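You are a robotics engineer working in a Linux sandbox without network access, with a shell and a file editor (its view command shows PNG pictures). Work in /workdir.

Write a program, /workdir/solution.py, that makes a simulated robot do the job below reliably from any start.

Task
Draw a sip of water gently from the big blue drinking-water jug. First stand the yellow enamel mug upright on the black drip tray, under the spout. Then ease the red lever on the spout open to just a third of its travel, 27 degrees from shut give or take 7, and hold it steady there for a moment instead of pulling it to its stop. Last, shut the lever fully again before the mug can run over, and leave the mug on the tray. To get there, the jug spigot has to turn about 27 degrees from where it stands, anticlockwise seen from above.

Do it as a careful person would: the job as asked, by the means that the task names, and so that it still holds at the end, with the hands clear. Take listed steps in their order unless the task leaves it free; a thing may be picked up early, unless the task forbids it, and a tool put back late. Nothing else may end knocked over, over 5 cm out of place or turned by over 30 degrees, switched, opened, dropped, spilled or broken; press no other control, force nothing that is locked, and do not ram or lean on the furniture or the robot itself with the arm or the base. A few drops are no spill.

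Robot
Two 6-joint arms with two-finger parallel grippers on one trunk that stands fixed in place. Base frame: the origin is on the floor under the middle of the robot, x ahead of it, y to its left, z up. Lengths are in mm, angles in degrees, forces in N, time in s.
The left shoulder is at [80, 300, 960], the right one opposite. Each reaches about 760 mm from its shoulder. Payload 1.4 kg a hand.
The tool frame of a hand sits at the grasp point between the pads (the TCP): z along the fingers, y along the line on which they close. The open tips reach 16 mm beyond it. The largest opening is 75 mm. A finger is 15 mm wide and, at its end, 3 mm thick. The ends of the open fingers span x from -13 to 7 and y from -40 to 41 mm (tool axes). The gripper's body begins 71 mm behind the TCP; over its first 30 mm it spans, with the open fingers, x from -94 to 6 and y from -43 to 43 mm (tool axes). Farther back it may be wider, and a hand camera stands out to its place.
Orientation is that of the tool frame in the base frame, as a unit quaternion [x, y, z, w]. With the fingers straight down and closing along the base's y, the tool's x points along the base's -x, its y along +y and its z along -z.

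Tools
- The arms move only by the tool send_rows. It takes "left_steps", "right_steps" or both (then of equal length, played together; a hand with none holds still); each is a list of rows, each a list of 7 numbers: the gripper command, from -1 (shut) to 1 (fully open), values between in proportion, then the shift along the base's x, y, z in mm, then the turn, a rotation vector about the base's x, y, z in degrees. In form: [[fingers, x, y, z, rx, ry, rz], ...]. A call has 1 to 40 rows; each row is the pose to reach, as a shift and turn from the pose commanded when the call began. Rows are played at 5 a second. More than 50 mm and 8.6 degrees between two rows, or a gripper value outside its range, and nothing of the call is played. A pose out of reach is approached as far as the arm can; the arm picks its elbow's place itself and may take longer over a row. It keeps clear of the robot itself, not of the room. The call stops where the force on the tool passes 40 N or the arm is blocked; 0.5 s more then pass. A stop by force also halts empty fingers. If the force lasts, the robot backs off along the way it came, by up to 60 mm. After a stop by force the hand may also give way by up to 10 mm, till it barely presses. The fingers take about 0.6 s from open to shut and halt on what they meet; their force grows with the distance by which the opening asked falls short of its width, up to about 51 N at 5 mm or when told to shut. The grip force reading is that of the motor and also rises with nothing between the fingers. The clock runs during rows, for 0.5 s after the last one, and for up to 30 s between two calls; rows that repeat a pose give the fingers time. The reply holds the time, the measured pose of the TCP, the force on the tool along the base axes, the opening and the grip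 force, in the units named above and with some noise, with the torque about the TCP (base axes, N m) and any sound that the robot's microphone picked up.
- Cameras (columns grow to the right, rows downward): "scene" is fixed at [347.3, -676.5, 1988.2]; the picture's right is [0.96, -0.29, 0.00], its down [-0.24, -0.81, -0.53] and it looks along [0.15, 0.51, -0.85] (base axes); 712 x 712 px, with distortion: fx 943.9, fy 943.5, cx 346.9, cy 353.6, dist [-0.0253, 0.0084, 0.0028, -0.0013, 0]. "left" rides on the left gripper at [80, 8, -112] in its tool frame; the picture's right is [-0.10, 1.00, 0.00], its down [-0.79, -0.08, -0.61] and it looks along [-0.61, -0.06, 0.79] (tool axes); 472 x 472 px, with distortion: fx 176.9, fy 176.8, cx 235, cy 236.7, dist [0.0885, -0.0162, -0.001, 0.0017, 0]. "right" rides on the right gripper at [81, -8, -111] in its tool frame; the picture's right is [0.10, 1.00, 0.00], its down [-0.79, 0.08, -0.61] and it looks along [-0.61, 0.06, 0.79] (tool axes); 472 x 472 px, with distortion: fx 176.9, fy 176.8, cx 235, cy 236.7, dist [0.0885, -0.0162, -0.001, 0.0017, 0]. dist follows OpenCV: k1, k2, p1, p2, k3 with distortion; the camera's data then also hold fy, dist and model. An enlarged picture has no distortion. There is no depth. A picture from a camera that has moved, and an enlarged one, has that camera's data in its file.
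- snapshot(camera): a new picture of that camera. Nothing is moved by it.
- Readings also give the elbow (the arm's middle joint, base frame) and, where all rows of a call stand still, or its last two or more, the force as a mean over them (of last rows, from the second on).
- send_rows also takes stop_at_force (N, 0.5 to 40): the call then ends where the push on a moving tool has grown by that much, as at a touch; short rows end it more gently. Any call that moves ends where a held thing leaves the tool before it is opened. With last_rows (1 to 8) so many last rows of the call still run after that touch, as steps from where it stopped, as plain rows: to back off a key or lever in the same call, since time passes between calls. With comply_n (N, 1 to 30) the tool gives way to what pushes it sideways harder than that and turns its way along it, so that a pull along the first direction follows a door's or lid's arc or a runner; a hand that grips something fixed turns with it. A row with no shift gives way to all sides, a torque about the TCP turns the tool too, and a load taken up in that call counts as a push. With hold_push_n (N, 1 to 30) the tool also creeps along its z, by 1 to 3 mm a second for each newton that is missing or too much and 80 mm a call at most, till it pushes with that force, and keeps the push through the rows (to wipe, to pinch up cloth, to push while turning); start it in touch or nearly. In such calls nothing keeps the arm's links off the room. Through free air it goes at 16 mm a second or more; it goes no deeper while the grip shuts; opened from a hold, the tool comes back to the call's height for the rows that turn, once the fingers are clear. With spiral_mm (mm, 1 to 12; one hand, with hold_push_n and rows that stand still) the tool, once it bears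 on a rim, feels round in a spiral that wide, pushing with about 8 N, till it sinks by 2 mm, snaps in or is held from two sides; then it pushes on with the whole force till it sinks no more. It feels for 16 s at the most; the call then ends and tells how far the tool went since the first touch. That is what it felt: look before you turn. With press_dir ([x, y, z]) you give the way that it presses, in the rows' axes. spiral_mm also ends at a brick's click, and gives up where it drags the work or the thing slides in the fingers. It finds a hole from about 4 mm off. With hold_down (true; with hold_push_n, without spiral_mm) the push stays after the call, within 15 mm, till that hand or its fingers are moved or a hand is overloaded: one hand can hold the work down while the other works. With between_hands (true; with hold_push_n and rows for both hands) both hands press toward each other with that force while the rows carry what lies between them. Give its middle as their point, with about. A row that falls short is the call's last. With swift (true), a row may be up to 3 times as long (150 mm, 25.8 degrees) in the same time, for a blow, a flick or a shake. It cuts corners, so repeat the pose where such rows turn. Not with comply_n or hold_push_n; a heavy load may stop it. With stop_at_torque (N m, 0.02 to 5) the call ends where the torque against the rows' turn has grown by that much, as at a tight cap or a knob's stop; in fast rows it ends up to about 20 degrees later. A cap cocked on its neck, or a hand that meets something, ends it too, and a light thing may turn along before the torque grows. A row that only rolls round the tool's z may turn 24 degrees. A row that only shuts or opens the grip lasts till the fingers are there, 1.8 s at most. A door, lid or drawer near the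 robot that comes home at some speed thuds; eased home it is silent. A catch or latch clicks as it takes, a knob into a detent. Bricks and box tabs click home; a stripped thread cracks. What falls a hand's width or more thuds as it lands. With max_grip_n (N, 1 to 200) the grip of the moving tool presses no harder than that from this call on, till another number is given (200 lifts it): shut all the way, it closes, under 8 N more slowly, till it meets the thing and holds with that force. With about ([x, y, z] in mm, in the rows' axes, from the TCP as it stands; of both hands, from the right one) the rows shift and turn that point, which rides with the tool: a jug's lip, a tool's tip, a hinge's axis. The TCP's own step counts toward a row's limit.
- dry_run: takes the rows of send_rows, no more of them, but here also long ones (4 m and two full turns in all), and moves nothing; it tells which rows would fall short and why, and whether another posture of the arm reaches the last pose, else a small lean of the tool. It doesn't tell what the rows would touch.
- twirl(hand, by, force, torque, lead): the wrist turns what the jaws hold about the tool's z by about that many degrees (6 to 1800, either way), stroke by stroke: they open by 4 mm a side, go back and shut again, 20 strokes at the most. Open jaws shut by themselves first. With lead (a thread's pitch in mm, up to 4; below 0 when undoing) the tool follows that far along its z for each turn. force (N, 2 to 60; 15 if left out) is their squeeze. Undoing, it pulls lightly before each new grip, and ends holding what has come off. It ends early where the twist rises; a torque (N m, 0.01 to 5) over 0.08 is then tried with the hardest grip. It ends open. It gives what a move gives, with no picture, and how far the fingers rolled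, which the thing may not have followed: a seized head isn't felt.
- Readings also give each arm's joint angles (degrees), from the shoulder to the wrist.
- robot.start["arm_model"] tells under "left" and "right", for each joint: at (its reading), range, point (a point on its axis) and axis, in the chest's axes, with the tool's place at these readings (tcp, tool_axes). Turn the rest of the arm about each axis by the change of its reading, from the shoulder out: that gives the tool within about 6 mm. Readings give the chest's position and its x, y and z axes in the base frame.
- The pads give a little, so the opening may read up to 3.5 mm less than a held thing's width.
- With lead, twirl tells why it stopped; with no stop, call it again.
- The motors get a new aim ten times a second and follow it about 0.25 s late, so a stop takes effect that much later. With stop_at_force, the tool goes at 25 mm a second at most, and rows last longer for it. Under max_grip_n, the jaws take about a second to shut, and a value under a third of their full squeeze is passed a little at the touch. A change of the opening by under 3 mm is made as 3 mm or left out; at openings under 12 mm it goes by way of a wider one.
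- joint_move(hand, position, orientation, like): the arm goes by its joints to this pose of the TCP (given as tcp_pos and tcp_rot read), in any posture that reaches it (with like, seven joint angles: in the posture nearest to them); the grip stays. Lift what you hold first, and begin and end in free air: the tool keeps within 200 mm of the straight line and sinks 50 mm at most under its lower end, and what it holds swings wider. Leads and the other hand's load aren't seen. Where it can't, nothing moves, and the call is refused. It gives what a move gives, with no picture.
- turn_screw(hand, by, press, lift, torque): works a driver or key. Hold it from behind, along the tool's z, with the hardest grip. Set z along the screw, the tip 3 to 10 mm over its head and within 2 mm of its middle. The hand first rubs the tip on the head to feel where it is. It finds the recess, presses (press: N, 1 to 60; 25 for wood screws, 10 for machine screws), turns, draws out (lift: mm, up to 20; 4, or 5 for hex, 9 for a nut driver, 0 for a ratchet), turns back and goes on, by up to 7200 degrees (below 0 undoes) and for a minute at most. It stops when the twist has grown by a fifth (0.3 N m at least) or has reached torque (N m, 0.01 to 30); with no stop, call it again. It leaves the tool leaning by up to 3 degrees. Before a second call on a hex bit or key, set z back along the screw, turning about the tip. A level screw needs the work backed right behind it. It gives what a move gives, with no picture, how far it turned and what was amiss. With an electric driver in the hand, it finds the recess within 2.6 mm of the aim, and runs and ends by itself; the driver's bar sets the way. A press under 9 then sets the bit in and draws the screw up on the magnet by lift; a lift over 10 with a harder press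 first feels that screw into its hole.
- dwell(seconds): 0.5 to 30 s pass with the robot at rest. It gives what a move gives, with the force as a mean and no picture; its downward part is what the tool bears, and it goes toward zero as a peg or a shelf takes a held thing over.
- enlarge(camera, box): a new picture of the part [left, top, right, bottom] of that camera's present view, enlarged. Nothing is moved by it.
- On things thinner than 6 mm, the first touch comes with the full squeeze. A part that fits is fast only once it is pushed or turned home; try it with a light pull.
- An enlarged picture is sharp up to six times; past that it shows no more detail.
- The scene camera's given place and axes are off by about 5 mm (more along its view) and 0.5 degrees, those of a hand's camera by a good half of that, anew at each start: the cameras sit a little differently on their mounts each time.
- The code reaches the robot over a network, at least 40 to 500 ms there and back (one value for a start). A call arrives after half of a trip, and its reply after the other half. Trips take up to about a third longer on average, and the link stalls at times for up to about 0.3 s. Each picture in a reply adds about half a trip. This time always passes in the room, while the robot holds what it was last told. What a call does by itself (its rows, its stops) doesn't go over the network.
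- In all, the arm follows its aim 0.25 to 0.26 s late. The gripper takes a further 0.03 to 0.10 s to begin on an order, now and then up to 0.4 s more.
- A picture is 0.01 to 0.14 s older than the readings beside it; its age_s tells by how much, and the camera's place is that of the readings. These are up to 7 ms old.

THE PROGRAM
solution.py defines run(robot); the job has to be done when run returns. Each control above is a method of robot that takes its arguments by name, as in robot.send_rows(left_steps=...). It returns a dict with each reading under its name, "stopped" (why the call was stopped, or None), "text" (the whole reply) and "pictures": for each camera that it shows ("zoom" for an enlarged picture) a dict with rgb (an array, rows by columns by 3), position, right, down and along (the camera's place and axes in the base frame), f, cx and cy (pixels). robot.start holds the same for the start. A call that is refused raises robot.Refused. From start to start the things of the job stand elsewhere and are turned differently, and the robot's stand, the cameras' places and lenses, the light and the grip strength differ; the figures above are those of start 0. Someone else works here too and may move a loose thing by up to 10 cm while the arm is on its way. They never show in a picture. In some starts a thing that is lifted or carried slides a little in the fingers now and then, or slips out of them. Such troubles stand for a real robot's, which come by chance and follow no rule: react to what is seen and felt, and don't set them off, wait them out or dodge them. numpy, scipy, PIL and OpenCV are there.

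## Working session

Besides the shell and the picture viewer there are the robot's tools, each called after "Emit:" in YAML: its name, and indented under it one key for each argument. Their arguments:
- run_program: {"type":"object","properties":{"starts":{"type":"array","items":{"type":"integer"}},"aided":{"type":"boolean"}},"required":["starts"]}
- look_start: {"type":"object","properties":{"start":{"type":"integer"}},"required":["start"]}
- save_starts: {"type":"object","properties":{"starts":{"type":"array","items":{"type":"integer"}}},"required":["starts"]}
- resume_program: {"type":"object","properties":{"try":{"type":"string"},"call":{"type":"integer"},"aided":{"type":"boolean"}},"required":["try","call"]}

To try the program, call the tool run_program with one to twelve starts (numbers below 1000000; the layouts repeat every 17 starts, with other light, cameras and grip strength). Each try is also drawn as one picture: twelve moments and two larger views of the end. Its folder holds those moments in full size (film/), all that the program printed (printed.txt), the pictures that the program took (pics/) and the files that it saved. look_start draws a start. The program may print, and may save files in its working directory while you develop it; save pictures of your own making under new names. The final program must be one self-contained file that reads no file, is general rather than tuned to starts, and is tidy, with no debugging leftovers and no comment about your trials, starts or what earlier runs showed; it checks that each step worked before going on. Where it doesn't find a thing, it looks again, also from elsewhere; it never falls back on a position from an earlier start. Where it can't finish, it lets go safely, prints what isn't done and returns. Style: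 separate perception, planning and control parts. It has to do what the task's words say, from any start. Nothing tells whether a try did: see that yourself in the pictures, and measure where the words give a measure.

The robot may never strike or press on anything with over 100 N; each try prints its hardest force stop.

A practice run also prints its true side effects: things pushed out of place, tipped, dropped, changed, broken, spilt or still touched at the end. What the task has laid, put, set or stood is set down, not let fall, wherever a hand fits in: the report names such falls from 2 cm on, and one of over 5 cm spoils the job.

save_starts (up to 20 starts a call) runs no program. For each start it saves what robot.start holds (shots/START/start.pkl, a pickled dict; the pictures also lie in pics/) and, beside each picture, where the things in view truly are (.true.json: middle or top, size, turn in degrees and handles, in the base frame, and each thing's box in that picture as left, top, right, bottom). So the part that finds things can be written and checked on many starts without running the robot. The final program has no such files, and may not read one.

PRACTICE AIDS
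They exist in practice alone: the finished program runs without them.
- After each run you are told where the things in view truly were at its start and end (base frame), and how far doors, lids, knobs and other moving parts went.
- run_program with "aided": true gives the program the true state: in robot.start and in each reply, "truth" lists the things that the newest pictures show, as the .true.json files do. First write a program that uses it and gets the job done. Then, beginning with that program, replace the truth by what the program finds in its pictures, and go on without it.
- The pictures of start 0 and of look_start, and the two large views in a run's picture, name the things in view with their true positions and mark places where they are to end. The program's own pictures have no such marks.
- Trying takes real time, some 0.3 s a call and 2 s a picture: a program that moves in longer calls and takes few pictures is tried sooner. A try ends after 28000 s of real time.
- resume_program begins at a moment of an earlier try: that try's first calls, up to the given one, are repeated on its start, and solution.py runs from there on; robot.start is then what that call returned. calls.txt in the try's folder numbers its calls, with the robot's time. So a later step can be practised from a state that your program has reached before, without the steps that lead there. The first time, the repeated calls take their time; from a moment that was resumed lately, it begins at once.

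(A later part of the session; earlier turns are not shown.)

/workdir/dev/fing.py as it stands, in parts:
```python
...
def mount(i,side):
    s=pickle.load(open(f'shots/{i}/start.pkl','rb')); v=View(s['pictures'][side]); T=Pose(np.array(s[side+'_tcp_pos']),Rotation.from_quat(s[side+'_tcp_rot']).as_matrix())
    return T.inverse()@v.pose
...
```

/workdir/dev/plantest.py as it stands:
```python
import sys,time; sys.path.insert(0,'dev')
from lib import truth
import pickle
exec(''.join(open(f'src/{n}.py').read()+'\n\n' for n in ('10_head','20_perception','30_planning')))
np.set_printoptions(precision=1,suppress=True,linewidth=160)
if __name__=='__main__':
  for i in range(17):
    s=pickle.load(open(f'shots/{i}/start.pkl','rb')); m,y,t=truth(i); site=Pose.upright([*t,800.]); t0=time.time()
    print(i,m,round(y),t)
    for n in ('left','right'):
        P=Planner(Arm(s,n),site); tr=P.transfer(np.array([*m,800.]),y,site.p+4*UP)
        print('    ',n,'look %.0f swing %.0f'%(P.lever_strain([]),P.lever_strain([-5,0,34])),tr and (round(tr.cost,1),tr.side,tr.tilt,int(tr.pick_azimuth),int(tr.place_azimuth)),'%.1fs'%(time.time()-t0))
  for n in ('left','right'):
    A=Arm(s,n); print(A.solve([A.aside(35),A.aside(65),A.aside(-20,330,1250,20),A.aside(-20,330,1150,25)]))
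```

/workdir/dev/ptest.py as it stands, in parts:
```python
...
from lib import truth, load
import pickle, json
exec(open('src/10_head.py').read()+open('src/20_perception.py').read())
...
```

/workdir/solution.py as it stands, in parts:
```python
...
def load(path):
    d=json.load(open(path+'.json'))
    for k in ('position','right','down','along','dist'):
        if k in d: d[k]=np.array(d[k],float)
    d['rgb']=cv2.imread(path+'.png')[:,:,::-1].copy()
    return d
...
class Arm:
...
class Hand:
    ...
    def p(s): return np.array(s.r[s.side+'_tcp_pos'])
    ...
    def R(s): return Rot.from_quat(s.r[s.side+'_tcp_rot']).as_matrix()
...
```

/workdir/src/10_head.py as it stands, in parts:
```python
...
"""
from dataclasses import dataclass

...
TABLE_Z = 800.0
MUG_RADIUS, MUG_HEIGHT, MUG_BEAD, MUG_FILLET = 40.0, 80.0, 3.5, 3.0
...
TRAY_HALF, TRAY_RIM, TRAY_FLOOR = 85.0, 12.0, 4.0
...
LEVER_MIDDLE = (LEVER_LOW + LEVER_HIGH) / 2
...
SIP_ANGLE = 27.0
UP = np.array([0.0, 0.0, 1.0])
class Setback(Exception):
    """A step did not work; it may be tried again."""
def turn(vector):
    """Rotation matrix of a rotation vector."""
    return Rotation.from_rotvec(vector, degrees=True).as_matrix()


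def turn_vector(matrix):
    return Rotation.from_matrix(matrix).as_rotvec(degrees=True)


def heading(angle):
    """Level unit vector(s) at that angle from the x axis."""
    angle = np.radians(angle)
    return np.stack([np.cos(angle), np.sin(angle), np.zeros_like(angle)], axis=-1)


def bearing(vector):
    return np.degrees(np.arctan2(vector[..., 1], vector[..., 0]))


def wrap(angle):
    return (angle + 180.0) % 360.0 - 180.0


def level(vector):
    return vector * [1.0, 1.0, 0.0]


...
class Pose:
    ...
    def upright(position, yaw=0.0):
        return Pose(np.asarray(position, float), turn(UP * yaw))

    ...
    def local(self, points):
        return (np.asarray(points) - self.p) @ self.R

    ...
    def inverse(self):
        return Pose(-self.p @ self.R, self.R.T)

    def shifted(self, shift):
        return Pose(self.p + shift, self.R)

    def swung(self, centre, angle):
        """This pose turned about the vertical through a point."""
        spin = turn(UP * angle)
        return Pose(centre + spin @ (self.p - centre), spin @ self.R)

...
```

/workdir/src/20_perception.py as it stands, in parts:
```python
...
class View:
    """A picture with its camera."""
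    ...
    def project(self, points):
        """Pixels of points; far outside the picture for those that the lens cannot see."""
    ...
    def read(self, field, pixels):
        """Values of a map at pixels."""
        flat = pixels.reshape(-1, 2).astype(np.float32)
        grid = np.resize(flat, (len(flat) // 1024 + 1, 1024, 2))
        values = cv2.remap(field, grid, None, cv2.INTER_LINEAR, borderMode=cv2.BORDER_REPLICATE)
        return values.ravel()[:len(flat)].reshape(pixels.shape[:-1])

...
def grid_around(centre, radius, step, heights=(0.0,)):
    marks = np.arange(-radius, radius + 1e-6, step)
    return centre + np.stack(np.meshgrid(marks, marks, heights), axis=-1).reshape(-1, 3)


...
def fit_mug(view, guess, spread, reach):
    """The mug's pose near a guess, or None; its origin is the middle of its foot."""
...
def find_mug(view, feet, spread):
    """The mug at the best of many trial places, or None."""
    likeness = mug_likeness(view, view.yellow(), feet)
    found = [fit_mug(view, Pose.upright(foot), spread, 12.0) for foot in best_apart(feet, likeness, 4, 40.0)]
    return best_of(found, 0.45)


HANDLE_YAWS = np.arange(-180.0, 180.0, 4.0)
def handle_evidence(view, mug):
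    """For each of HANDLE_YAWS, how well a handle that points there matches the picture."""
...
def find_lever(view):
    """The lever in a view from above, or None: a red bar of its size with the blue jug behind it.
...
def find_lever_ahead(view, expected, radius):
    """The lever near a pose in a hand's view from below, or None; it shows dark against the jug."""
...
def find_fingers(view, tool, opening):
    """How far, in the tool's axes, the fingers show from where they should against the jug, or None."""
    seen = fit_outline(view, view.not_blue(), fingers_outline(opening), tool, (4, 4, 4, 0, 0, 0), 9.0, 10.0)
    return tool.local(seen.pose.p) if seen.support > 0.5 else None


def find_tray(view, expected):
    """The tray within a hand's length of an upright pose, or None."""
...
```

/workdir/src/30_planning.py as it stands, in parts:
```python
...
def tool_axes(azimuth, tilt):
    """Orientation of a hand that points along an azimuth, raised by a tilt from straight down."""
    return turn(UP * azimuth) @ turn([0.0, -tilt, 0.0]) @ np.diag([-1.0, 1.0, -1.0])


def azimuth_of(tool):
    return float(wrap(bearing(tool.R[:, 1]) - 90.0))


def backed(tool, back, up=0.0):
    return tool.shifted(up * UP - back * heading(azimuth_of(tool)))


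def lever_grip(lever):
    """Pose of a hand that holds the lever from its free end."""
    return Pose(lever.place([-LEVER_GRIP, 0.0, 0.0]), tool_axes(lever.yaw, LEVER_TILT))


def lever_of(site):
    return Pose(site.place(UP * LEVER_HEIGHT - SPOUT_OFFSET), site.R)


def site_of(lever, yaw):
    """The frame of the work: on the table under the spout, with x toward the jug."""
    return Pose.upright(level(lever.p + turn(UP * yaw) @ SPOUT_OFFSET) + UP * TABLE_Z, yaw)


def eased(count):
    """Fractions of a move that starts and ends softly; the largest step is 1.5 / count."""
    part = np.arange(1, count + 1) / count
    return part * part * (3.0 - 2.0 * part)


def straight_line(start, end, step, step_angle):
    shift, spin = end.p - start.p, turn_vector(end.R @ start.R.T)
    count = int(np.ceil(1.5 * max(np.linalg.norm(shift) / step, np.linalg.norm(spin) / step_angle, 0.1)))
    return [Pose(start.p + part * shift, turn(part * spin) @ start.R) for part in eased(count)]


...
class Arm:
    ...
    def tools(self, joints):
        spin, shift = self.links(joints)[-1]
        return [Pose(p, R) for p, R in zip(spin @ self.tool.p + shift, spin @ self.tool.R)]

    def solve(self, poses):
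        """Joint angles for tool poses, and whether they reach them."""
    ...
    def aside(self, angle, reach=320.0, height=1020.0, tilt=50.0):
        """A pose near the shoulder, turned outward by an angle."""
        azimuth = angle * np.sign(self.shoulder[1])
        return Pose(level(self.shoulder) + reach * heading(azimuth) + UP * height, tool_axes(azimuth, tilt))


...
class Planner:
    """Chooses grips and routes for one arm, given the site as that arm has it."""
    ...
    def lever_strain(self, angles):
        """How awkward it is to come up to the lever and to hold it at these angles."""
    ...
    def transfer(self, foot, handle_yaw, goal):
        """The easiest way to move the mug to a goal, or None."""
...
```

```bash
cd /workdir && cat > src/40_control.py <<'EOF'
# ----------------------------------------------------------------------------
# Control
# ----------------------------------------------------------------------------
BRISK, GENTLE = (30.0, 6.0), (12.0, 3.5)    # most mm and degrees a row
MAX_OPENING, MAX_ROWS, MAX_SKEW = 75.0, 40, 8.0


class Hand:
    """Moves one hand by its readings and takes its pictures."""

    def __init__(self, robot, name):
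        self.robot, self.name, self.arm = robot, name, Arm(robot.start, name)
        self.opening = MAX_OPENING
        self.site = None                    # as this hand's readings and camera have it
        self.skew = np.eye(3)               # true tool axes in those that are read
        self.lens_error = np.zeros(3)       # true less given place of the camera, in tool axes
        self.note(robot.start)
        self.mount = self.read.inverse() @ View(robot.start["pictures"][name]).pose

    def note(self, reply):
        self.read = Pose(np.array(reply[self.name + "_tcp_pos"], float),
                         Rotation.from_quat(reply[self.name + "_tcp_rot"]).as_matrix())
        self.joints = np.array(reply[self.name + "_joint angles"], float)[self.arm.moving]
        self.width = reply[self.name + "_width"]
        if reply["stopped"]:
            raise Setback(f"the {self.name} hand was stopped: {reply['stopped']}")

    @property
    def pose(self):
        return Pose(self.read.p, self.read.R @ self.skew)

    def miss(self, goal):
        """How far the hand is from a pose; a degree counts as a mm."""
        return max(np.linalg.norm(goal.p - self.pose.p), np.linalg.norm(turn_vector(goal.R @ self.pose.R.T)))

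    def follow(self, start, poses, **options):
        """Shift and turn the hand as these poses do from start; what it trails by is kept."""
        fingers = 2.0 * self.opening / MAX_OPENING - 1.0
        for first in range(0, len(poses), MAX_ROWS):
            batch = poses[first:first + MAX_ROWS]
            rows = [np.r_[fingers, pose.p - start.p, turn_vector(pose.R @ start.R.T)].tolist() for pose in batch]
            self.note(self.robot.send_rows(**{self.name + "_steps": rows}, **options))
            start = batch[-1]

    def move(self, goal, pace=GENTLE, tolerance=2.5, tries=4):
        """Go straight to a pose and make up for what the soft joints fall short."""
        for _ in range(tries):
            if self.miss(goal) < tolerance:
                return
            self.follow(self.pose, straight_line(self.pose, goal, *pace))
        if self.miss(goal) > tolerance + 15.0:
            raise Setback(f"the {self.name} hand does not get to its place")

    def travel(self, goal, site, opening=MAX_OPENING, tolerance=5.0):
        """Go to a pose through free air."""
        self.opening = opening
        if self.miss(goal) > tolerance:
            route = Planner(self.arm, self.site or site).route(self.joints, Pose(goal.p, goal.R @ self.skew.T))
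            self.follow(self.arm.tools(self.joints[None])[0], route)
        self.move(goal, BRISK, tolerance, tries=2)

    def grip(self, opening, **options):
        self.opening = opening
        self.follow(self.pose, [self.pose] * 3, **options)

    def hold_still(self, seconds):
        self.note(self.robot.dwell(seconds=seconds))

    def view(self, towards=None):
        """A new picture; enlarged three times round a point if one is given."""
        if towards is None:
            view = View(self.robot.snapshot(camera=self.name)["pictures"][self.name])
        else:
            wide = View(self.robot.start["pictures"][self.name])
            wide.pose = self.pose @ self.mount
            size = np.array(wide.r.shape[::-1])
            corner = np.clip(wide.project(towards) - size / 6, 0, size - size // 3).astype(int)
            box = np.r_[corner, corner + size // 3].tolist()
            view = View(self.robot.enlarge(camera=self.name, box=box)["pictures"]["zoom"])
        self.read = view.pose @ self.mount.inverse()
        view.pose = self.pose @ self.mount.shifted(self.lens_error)
        return view

    def calibrate_camera(self):
        """With the jug ahead: find the camera's true place from where the fingers show."""
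        view = self.view(self.pose.place([0.0, 0.0, -5.0]))
        shift = find_fingers(view, self.pose, self.width)
        if shift is not None:
            self.lens_error = self.lens_error - shift

    def calibrate_skew(self, thing):
        """Mend the hand's lean by a thing that is known to stand upright; gives its mended pose."""
        in_hand = self.pose.inverse() @ thing
        mend = turn(0.7 * np.degrees(np.cross(thing.R[:, 2], UP)))
        skew = turn_vector(self.read.R.T @ mend @ self.pose.R)
        self.skew = turn(skew / max(np.linalg.norm(skew) / MAX_SKEW, 1.0))
        return self.pose @ in_hand

EOF
cat > src/50_job.py <<'EOF'
# ----------------------------------------------------------------------------
# The job
# ----------------------------------------------------------------------------
PARK_ANGLES = (35.0, 65.0)
LOOKOUTS = ((-25.0, 300.0, 1010.0, 30.0), (-25.0, 280.0, 1230.0, 58.0))     # see Arm.aside
RELAY_SPOTS = np.array([(-160.0, 60.0, 0.0), (-160.0, 0.0, 0.0), (-160.0, -60.0, 0.0),
                        (-160.0, 150.0, 0.0), (-160.0, -150.0, 0.0)])       # in the site's frame
TRAY_PLAY = TRAY_HALF - MUG_RADIUS - 8.0    # how far from the tray's middle the mug stands flat on it
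RIM_OPENING, LEVER_OPENING = 34.0, 50.0
RIM_FORCE, LEVER_FORCE = 200.0, 35.0
LEVER_SLACK = 1.5                           # by which the lever trails the hand that turns it
HOLD_SECONDS = 3.0
ROUNDS, MOST_OPENINGS = 30, 2


@dataclass
class Mug:
    foot: np.ndarray        # in the site's frame, on the table's level
    handle: np.ndarray      # evidence for each of HANDLE_YAWS

    @property
    def handle_yaw(self):
        return HANDLE_YAWS[self.handle.argmax()]


def lowest(mug):
    """Height of the lowest point of a leaning mug."""
    return mug.p[2] - (MUG_RADIUS - MUG_FILLET) * np.sin(np.radians(mug.lean))


class Job:
    def __init__(self, robot):
        self.robot = robot
        self.hands = [Hand(robot, name) for name in ("right", "left")]
        self.site = None            # as first seen, with the lever shut
        self.tray = None            # its pose in the site's frame
        self.mug = None             # None while it has to be looked for
        self.lever_angle = 0.0
        self.placings = 0
        self.openings = 0
        self.sipped = False

    # -- The order of work ---------------------------------------------------

    def work(self):
        for _ in range(ROUNDS):
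            try:
                if abs(self.lever_angle) > 2.5:
                    self.work_lever(sip=False)
                elif self.mug is None:
                    self.survey()
                elif self.sipped or self.openings >= MOST_OPENINGS:
                    return
                elif not self.under_spout(self.mug.foot):
                    self.move_mug()
                else:
                    self.work_lever(sip=True)
            except (Setback, self.robot.Refused) as setback:
                print("Setback:", setback)
        with suppress(Setback, self.robot.Refused):
            self.park(self.hands)

    def undone(self):
        """What is not done, or not seen to be."""
        steps = (("the mug does not stand under the spout", self.mug and self.under_spout(self.mug.foot)),
                 ("the lever has not been held at a third of its travel", self.sipped),
                 ("the lever is not shut", abs(self.lever_angle) <= 2.5))
        return [words for words, done in steps if not done]

    def park(self, hands, angle=PARK_ANGLES[0]):
        for hand in hands:
            if hand.pose.p[2] < TRANSIT_FLOOR + 20.0:
                hand.move(hand.pose.shifted(UP * 60.0), BRISK, 15.0)
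            hand.travel(hand.arm.aside(angle), self.site, tolerance=25.0)

    # -- Looking round -------------------------------------------------------

    def scene(self):
        return View(self.robot.snapshot(camera="scene")["pictures"]["scene"])

    def views(self):
        """Views of the table from one place after another."""
        for angle in PARK_ANGLES:
            self.park(self.hands, angle)
            yield self.scene()
        for hand in self.hands:
            for lookout in LOOKOUTS:
                hand.travel(hand.arm.aside(*lookout), self.site)
                yield hand.view()
            self.park([hand])

    def survey(self):
        """Find the lever, and the tray and the mug in the frame that it gives."""
        for view in self.views():
            lever = find_lever(view)
            if lever:
                self.site = self.site or site_of(lever.pose, lever.pose.yaw)
                self.lever_angle = wrap(lever.pose.yaw - self.site.yaw) if self.openings else 0.0
            if self.site:
                site = site_of(lever.pose, self.site.yaw) if lever else self.site
                tray = find_tray(view, site)
                self.tray = site.inverse() @ tray.pose if tray else self.tray
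                self.mug = self.spot_mug(view, site) if self.tray else None
            if self.mug:
                return
        raise Setback("the lever, the tray or the mug is not to be seen")

    @staticmethod
    def spot_mug(view, site):
        seen = find_mug(view, grid_around(site.p + UP * TRAY_FLOOR / 2, 450.0, 10.0), (15, 15, 0, 0, 0, 0))
        return seen and Mug(level(site.local(seen.pose.p)), handle_evidence(view, seen.pose))

    def off_tray_middle(self, foot):
        return np.abs(self.tray.local(foot)[:2]).max()

    def stands_flat(self, foot):
        return not TRAY_PLAY < self.off_tray_middle(foot) < TRAY_HALF + MUG_RADIUS + 5.0

    def floor_under(self, foot):
        if not self.stands_flat(foot):
            return TRAY_RIM
        return TRAY_FLOOR if self.off_tray_middle(foot) <= TRAY_PLAY else 0.0

    def spot(self):
        """The place on the tray that is nearest under the spout."""
        play = TRAY_PLAY - 8.0
        return level(self.tray.place(np.clip(self.tray.local(np.zeros(3)), -play, play)))

    def under_spout(self, foot):
        near_enough = 13.0 if self.placings < 2 and not self.openings else 20.0
        return np.linalg.norm(foot) < near_enough and self.off_tray_middle(foot) <= TRAY_PLAY + 3.0

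    # -- The mug -------------------------------------------------------------

    def plan_transfer(self, hand, foot, handle_yaw, goal):
        site = hand.site or self.site
        foot, goal = (site.place(place + UP * self.floor_under(place)) for place in (foot, goal))
        return Planner(hand.arm, site).transfer(foot, handle_yaw, goal)

    def choose_transfer(self):
        """Hand, way and goal: the spot under the spout, or one from where another hand can go on."""
        able = [hand for hand in self.hands if np.isfinite(Planner(hand.arm, self.site).lever_strain([]))]
        relays = (spot for spot in RELAY_SPOTS if np.linalg.norm(spot - self.mug.foot) > 40.0)
        for goal in (self.spot(), *relays):
            ways = [(hand, self.plan_transfer(hand, self.mug.foot, self.mug.handle_yaw, goal)) for hand in able]
            ways = [(hand, way) for hand, way in ways if way]
            if ways:
                hand, way = min(ways, key=lambda option: option[1].cost + (0.0 if option[0].site else 3.0))
                return hand, way, goal
        raise Setback("no hand can take the mug to the tray")

    def move_mug(self):
        hand, way, goal = self.choose_transfer()
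        self.park([other for other in self.hands if other is not hand])
        if hand.site is None:
            lever = self.meet_lever(hand)
            hand.move(backed(lever_grip(lever), LEVER_APPROACH[0]), BRISK, 10.0)
        mug = self.meet_mug(hand, way)
        table = mug.p[2] - self.floor_under(self.mug.foot)
        stations = way.stations(mug.p, hand.site.place(goal + UP * self.floor_under(goal)))
        self.mug = None
        try:
            hand.grip(0.0, max_grip_n=RIM_FORCE)
            self.carry_mug(hand, way, mug, stations, table)
        finally:
            self.leave_mug(hand)

    def see_mug(self, hand, expected, radius, flat):
        """The mug's pose and the view of it, as this hand's camera shows it."""
        view = hand.view()
        feet = grid_around(expected, radius, 8.0, heights=(-24.0, -12.0, 0.0, 12.0, 24.0))
        seen = find_mug(view, feet, (12, 12, 12, 4, 4, 0))
        if seen is None:
            raise Setback("the hand's camera does not show the mug")
        handle = handle_evidence(view, seen.pose)
        return (hand.calibrate_skew(seen.pose) if flat else seen.pose), handle

    def meet_mug(self, hand, way):
        """Bring the open fingers astride the mug's rim, looking at each step; gives the mug's pose."""
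        known, self.mug = self.mug, None
        flat = self.stands_flat(known.foot)
        mug = Pose.upright(hand.site.place(known.foot + UP * self.floor_under(known.foot)))
        outside = backed(way.grip(mug, way.pick_azimuth), *RIM_APPROACH[0])
        hand.travel(outside, self.site, RIM_OPENING)
        try:
            for step, (back, up) in enumerate((*RIM_APPROACH[1:], (0.0, 0.0), (0.0, 0.0))):
                expected = mug
                mug, handle = self.see_mug(hand, expected.p, 120.0, flat)
                foot = level(hand.site.local(mug.p))
                if np.linalg.norm(level(mug.p - expected.p)) > (28.0 if step == 0 else 15.0):
                    self.mug = Mug(foot, handle)
                    raise Setback("the mug is not where it was expected")
                known = Mug(known.foot, known.handle / 2 + handle)
                if step == 0 and abs(wrap(known.handle_yaw - way.pick_azimuth - 90.0 * way.side)) < HANDLE_GAP - 8.0:
                    self.mug = known
                    raise Setback("the handle is in the fingers' way")
                hand.move(backed(way.grip(mug, way.pick_azimuth), back, up), tolerance=4.0 if up else 2.0)
        except Setback:
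            hand.move(Pose(hand.pose.p + UP * min(30.0, outside.p[2] - hand.pose.p[2]), outside.R), tolerance=6.0)
            hand.move(outside, BRISK, 8.0)
            raise
        if np.linalg.norm(known.foot) < GATE:
            hand.site = hand.site.shifted(level(mug.p - hand.site.place(known.foot)))
        self.mug = known
        return mug

    def check_hold(self, hand, held):
        """The mug's pose in the hand, seen anew."""
        if not 1.0 < hand.width < 16.0:
            raise Setback("the fingers do not hold the mug's wall")
        view = hand.view()
        seen = fit_mug(view, hand.pose @ held, (6, 6, 6, 5, 5, 0), 10.0)
        if seen is None:
            feet = grid_around(hand.pose.place(held.p), 24.0, 6.0, heights=(-24.0, -12.0, 0.0))
            seen = find_mug(view, feet, (10, 10, 10, 10, 10, 0))
        return hand.pose.inverse() @ seen.pose if seen else held

    def carry_mug(self, hand, way, mug, stations, table):
        """Take the gripped mug low over the table to its goal and set it down there."""
        held = self.check_hold(hand, hand.pose.inverse() @ mug)
        lift = level(hand.pose.place(held.p)) + UP * (TABLE_Z + CARRY_HEIGHT), way.pick_azimuth
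        try:
            for station, azimuth in (lift, *stations):
                axes = tool_axes(azimuth, way.tilt)
                hanging = Pose(np.zeros(3), axes) @ held
                place = station + UP * (table - TABLE_Z - lowest(hanging)) - level(hanging.p)
                hand.move(Pose(place, axes), tolerance=4.0)
                held = self.check_hold(hand, held)
                if (hand.pose @ held).lean > 25.0:
                    raise Setback("the mug is sliding out of the fingers")
            self.placings += 1
        finally:
            if hand.width > 1.0:
                floor = self.floor_under(level(hand.site.local(hand.pose.place(held.p))))
                self.set_down(hand, held, table + floor)

    @staticmethod
    def set_down(hand, held, floor):
        """Lower the mug till the hand sinks no more."""
        start, stalls = hand.pose, 0
        for _ in range(16):
            before = hand.pose
            gap = lowest(before @ held) - floor
            below = Pose(level(start.p) + UP * (before.p[2] - max(5.0, gap / 2)), start.R)
            hand.follow(before, straight_line(before, below, *GENTLE))
            gap = lowest(hand.pose @ held) - floor
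            stalls = stalls + 1 if gap < -3.0 or (gap < 6.0 and before.p[2] - hand.pose.p[2] < 2.0) else 0
            if stalls == 3:
                return

    @staticmethod
    def leave_mug(hand):
        """Open the fingers and draw them out over the rim."""
        hand.grip(RIM_OPENING - 4.0)
        start = hand.pose
        for back, up in ((5.0, 12.0), *RIM_APPROACH[::-1]):
            hand.move(backed(start, back, up), tolerance=4.0 + back / 10.0, tries=5)

    # -- The lever -----------------------------------------------------------

    @staticmethod
    def see_lever(hand, expected, radius):
        for _ in range(2):
            seen = find_lever_ahead(hand.view(expected.place(LEVER_MIDDLE)), expected, radius)
            if seen:
                return Pose.upright(seen.pose.p, seen.pose.yaw)
            radius += 15.0
        raise Setback("the hand's camera does not show the lever")

    def meet_lever(self, hand):
        """Bring the open fingers up to the lever's end; gives the lever's pose as this hand has it."""
        lever = lever_of(hand.site or self.site)
        lever = lever.swung(lever.p, self.lever_angle)
        hand.travel(backed(lever_grip(lever), LEVER_APPROACH[0]), self.site, LEVER_OPENING)
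        if hand.site is None:
            hand.calibrate_camera()
        lever = self.see_lever(hand, lever, 45.0)
        hand.move(backed(lever_grip(lever), LEVER_APPROACH[1]), tolerance=3.0)
        lever = self.see_lever(hand, lever, 12.0)
        hand.site = site_of(lever, self.site.yaw)
        return lever

    def work_lever(self, sip):
        """Take the lever and shut it; for a sip, hold it open first."""
        angles = (-5.0, 0.0, self.lever_angle, SIP_ANGLE + 5.0)
        hand = min(self.hands, key=lambda hand: Planner(hand.arm, self.site).lever_strain(angles))
        self.park([other for other in self.hands if other is not hand])
        self.mug = None
        lever = self.meet_lever(hand)
        try:
            for _ in range(3):
                hand.move(lever_grip(lever), tolerance=1.2)
                lever = self.see_lever(hand, lever, 6.0)
                if hand.miss(lever_grip(lever)) < 2.0:
                    break
            mug = self.spot_mug(self.scene(), self.site)
            if sip and mug and np.linalg.norm(mug.foot) > 25.0:
                raise Setback("the mug is no longer under the spout")
            self.turn_lever(hand, lever, sip)
        finally:
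            hand.grip(LEVER_OPENING)
            hand.move(backed(hand.pose, LEVER_APPROACH[0]), tolerance=8.0)

    def turn_lever(self, hand, lever, sip):
        shut = lever.yaw - self.lever_angle
        hand.grip(0.0, max_grip_n=LEVER_FORCE)
        if not 11.0 < hand.width < 22.0:
            raise Setback("the fingers do not hold the lever")
        try:
            if sip:
                self.openings += 1
                self.lever_angle = SIP_ANGLE
                self.swing(hand, lever.p, shut + SIP_ANGLE - 6.0, 4.0, 1)
                self.swing(hand, lever.p, shut + SIP_ANGLE + LEVER_SLACK, 1.5, 4)
                hand.hold_still(HOLD_SECONDS)
                self.sipped = abs(azimuth_of(hand.pose) - shut - LEVER_SLACK - SIP_ANGLE) < 4.0
        finally:
            self.swing(hand, lever.p, shut - 4.0, 3.0, 3)
            self.lever_angle = max(azimuth_of(hand.pose) - shut, 0.0)

    @staticmethod
    def swing(hand, pivot, azimuth, tolerance, tries):
        """Turn the hand slowly about the lever's pivot."""
        for _ in range(tries):
            start, angle = hand.pose, azimuth - azimuth_of(hand.pose)
            if abs(angle) < tolerance:
                return
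            parts = eased(int(np.ceil(1.5 * abs(angle) / GENTLE[1])))
            hand.follow(start, [start.swung(pivot, part * angle) for part in parts])


def run(robot):
    job = Job(robot)
    job.work()
    undone = job.undone()
    print("Not done: " + "; ".join(undone) + "." if undone else "Done: a sip is in the mug and the lever is shut.")
EOF
sed -i 's/^from dataclasses import dataclass/from contextlib import suppress\nfrom dataclasses import dataclass/; /^from scipy.optimize import least_squares/d' src/10_head.py
cat > dev/logwrap.py <<'EOF'


# ---- dev only ----
import traceback as _tb
np.set_printoptions(precision=1, suppress=True, linewidth=200)
_LOG = open("log.txt", "w")
def _log(*a): print(*a, file=_LOG, flush=True)
class _Logged:
    def __init__(s, robot): s._r = robot; s.start = robot.start; s.Refused = robot.Refused; s.n = 0
    def __getattr__(s, name):
        f = getattr(s._r, name)
        def call(**kw):
            r = f(**kw); s.n += 1
            who = [fr.name for fr in _tb.extract_stack() if fr.name not in ("call", "follow", "run", "work", "<module>", "w")][-3:]
            o = f"{s.n:3d} {name:9s} {'>'.join(who):42s}"
            for side in ("left", "right"):
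                if side + "_steps" in kw:
                    rows = kw[side + "_steps"]; R = Rotation.from_quat(r[side + "_tcp_rot"]).as_matrix()
                    o += f" t{r['clock']:.1f} {side[0]} n{len(rows)} d{np.array(rows[-1][1:4])} p{np.array(r[side+'_tcp_pos'])} az{bearing(R[:,1])-90:.1f} tilt{np.degrees(np.arccos(-R[2,2])):.1f} roll{np.degrees(np.arcsin(R[2,1])):.1f} w{r[side+'_width']} F{np.array(r[side+'_ft_force'])}"
            for t in r.get("truth", []):
                if t["name"] == "enamel mug": o += f" | MUG {np.array(t['centre'])-19.5*heading(t['yaw'])} y{t['yaw']:.0f} t{t['tilt']} z{t['foot_top_z'][0]}"
                if t["name"] == "jug spigot": o += f" | LEV {t.get('now')}"
            for k in r:
                if "reach" in k or "short" in k or "sound" in k or "heard" in k: o += f" !!{k}: {r[k]}"
            if r["stopped"]: o += " !!STOP " + str(r["stopped"])
            _log(o); return r
        return call
def _fmt(x):
    if isinstance(x, Sighting): return f"{_fmt(x.pose)} s{x.support:.2f}"
    if isinstance(x, Pose): return f"{x.p} rv{turn_vector(x.R)}"
    if isinstance(x, Mug): return f"foot{x.foot} h{x.handle_yaw}"
    if isinstance(x, Hand): return x.name
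    if isinstance(x, tuple): return " ".join(map(_fmt, x))
    if isinstance(x, np.ndarray) and x.size > 9: return f"arg{HANDLE_YAWS[x.argmax()]}"
    return str(x)
def _wrap(owner, name, extra=None):
    f = owner[name] if isinstance(owner, dict) else owner.__dict__[name]
    static = isinstance(f, staticmethod); g = f.__func__ if static else f
    def w(*a, **k):
        out = g(*a, **k); _log("      ", name, _fmt(out), extra(out, *a) if extra else ""); return out
    if isinstance(owner, dict): owner[name] = w
    else: setattr(owner, name, staticmethod(w) if static else w)
for _n in ("find_lever", "find_lever_ahead", "find_fingers", "find_tray", "find_mug"): _wrap(globals(), _n)
_wrap(Job, "choose_transfer"); _wrap(Job, "spot_mug")
_wrap(Job, "see_mug", lambda o, j, h, *a: f"skew{turn_vector(h.skew)}")
_wrap(Job, "check_hold", lambda o, j, h, *a: f"world {(h.pose @ o).p} lean {(h.pose @ o).lean:.1f}")
_run = run
def run(robot):
    _run(_Logged(robot))
EOF
cat > build.sh <<'EOF'
#!/bin/bash
cd /workdir
python3 - "$@" <<'PY'
import glob,sys
s="\n\n\n".join(open(f).read().strip("\n") for f in sorted(glob.glob("src/*.py")))+"\n"
for extra in sys.argv[1:]: s+=open(f"dev/{extra}.py").read()
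compile(s,"solution.py","exec"); open("solution.py","w").write(s); print(len(s.splitlines()),"lines")
PY
EOF
chmod +x build.sh; ./build.sh logwrap; sed -i 's/^import pickle, json/import pickle, json\nfrom scipy.optimize import least_squares/' dev/ptest.py
python3 - <<'EOF'
import sys; sys.path.insert(0,'/workdir/dev')
import os; os.chdir('/workdir')
from plantest import *
s=pickle.load(open('shots/3/start.pkl','rb'))
for n in ('left','right'):
    A=Arm(s,n); print(A.solve([A.aside(-25.0, 300.0, 1010.0, 30.0),A.aside(-25.0, 280.0, 1230.0, 58.0)]))
    t=time.time(); r=Planner(A,Pose.upright([475,-10,800.])).route(A.solve([A.aside(35)])[0][0],backed(lever_grip(lever_of(Pose.upright([475,-10,800.]))),75)); print(len(r),time.time()-t); print(np.array([p.p for p in r])[::3])
EOF
```

```text
1150 lines
(array([[ 23.2,  -7.7, 107.2,  50.5,  89.1,  -1.5],
       [ 22.3, -16.8,  74.3,  64.5,  87.7,  -1.4]]), array([ True,  True]))
22 0.31458568572998047
[[ 343.5  480.8 1018.6]
 [ 358.3  444.8 1001.6]
 [ 379.7  371.9  977.8]
 [ 397.2  273.   970.4]
 [ 402.6  168.4  987.5]
 [ 393.7   77.1 1014.9]
 [ 379.2   13.7 1038.4]
 [ 372.   -10.  1048. ]]
(array([[ 23.2,  -7.7, 107.2,  50.5,  89.1,  -1.5],
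       [ 22.3, -16.9,  74.4,  64.5,  87.8,  -1.4]]), array([ True,  True]))
22 0.23604440689086914
[[ 343.3 -480.9 1018.7]
 [ 356.7 -446.2 1001.7]
 [ 375.7 -376.1  977.2]
 [ 391.1 -280.9  967.8]
 [ 396.7 -180.4  984.3]
 [ 389.9  -93.1 1012.7]
 [ 378.   -32.6 1037.7]
 [ 372.   -10.  1048. ]]
```

Emit:
run_program:
  starts: [0,3]
  aided: true

```text
start 0: the program ran to its end; ended at 137 s after 99 calls; force stops 0; side effects: none; picture: runs/006_start0/film.png
truly, at the start (base frame, mm): enamel mug middle [586.0, 124.0, 840.0], turned -74.0 degrees; drip tray top [725.0, -60.0, 804.0], turned -90.0 degrees; jug spigot middle [712.0, -60.0, 1048.0], turned to 0.0 degrees (shut 0.0, open 80.0); burger bun middle [579.0, 305.0, 835.0]; burger bun middle [580.0, 420.0, 835.0]; bread board middle [630.0, 360.0, 807.0], turned -90.0 degrees; corn cob middle [700.0, 305.0, 838.0], turned -90.0 degrees; corn cob middle [700.0, 420.0, 838.0], turned -90.0 degrees; drip tray middle [725.0, -60.0, 806.0], turned -90.0 degrees
truly, at the end (base frame, mm): enamel mug middle [733.0, -74.0, 844.0], turned -60.0 degrees; drip tray top [725.0, -60.0, 804.0], turned -90.0 degrees; jug spigot middle [712.0, -60.0, 1048.0], turned to -0.0 degrees (shut 0.0, open 80.0); burger bun middle [580.0, 420.0, 835.0]; burger bun middle [579.0, 305.0, 835.0]; bread board middle [630.0, 360.0, 807.0], turned -90.0 degrees; corn cob middle [700.0, 420.0, 838.0], turned -90.0 degrees; cream jug middle [630.0, 716.0, 870.0], turned -90.0 degrees; corn cob middle [700.0, 305.0, 838.0], turned -90.0 degrees
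truly, parts that move: jug spigot turns from 0 (shut) to 80 (open) degrees: 0 at the start, 0 to 27.9 on the way, -0 at the end; water jug flip cap turns from 0 (shut) to 120 (open) degrees: -0 at the start, -0 to -0 on the way, -0 at the end
Done: a sip is in the mug and the lever is shut.

start 3: the program ran to its end; ended at 152 s after 86 calls; force stops 0; side effects: none; picture: runs/006_start3/film.png
truly, at the start (base frame, mm): enamel mug middle [615.0, 235.0, 840.0], turned 106.0 degrees; drip tray top [675.0, 40.0, 804.0], turned -90.0 degrees; jug spigot middle [662.0, 40.0, 1048.0], turned to 0.0 degrees (shut 0.0, open 80.0); burger bun middle [529.0, 405.0, 835.0]; bread board middle [580.0, 460.0, 807.0], turned -90.0 degrees; burger bun middle [530.0, 520.0, 835.0]; corn cob middle [650.0, 405.0, 838.0], turned -90.0 degrees; corn cob middle [650.0, 520.0, 838.0], turned -90.0 degrees; drip tray middle [675.0, 40.0, 806.0], turned -90.0 degrees
truly, at the end (base frame, mm): enamel mug middle [677.0, 50.0, 844.0], turned 78.0 degrees; drip tray top [675.0, 40.0, 804.0], turned -90.0 degrees; jug spigot middle [662.0, 40.0, 1048.0], turned to -0.0 degrees (shut 0.0, open 80.0); burger bun middle [529.0, 405.0, 835.0]; bread board middle [580.0, 460.0, 807.0], turned -90.0 degrees; corn cob middle [650.0, 405.0, 838.0], turned -90.0 degrees
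truly, parts that move: jug spigot turns from 0 (shut) to 80 (open) degrees: 0 at the start, 0 to 28 on the way, -0 at the end
Done: a sip is in the mug and the lever is shut.
```

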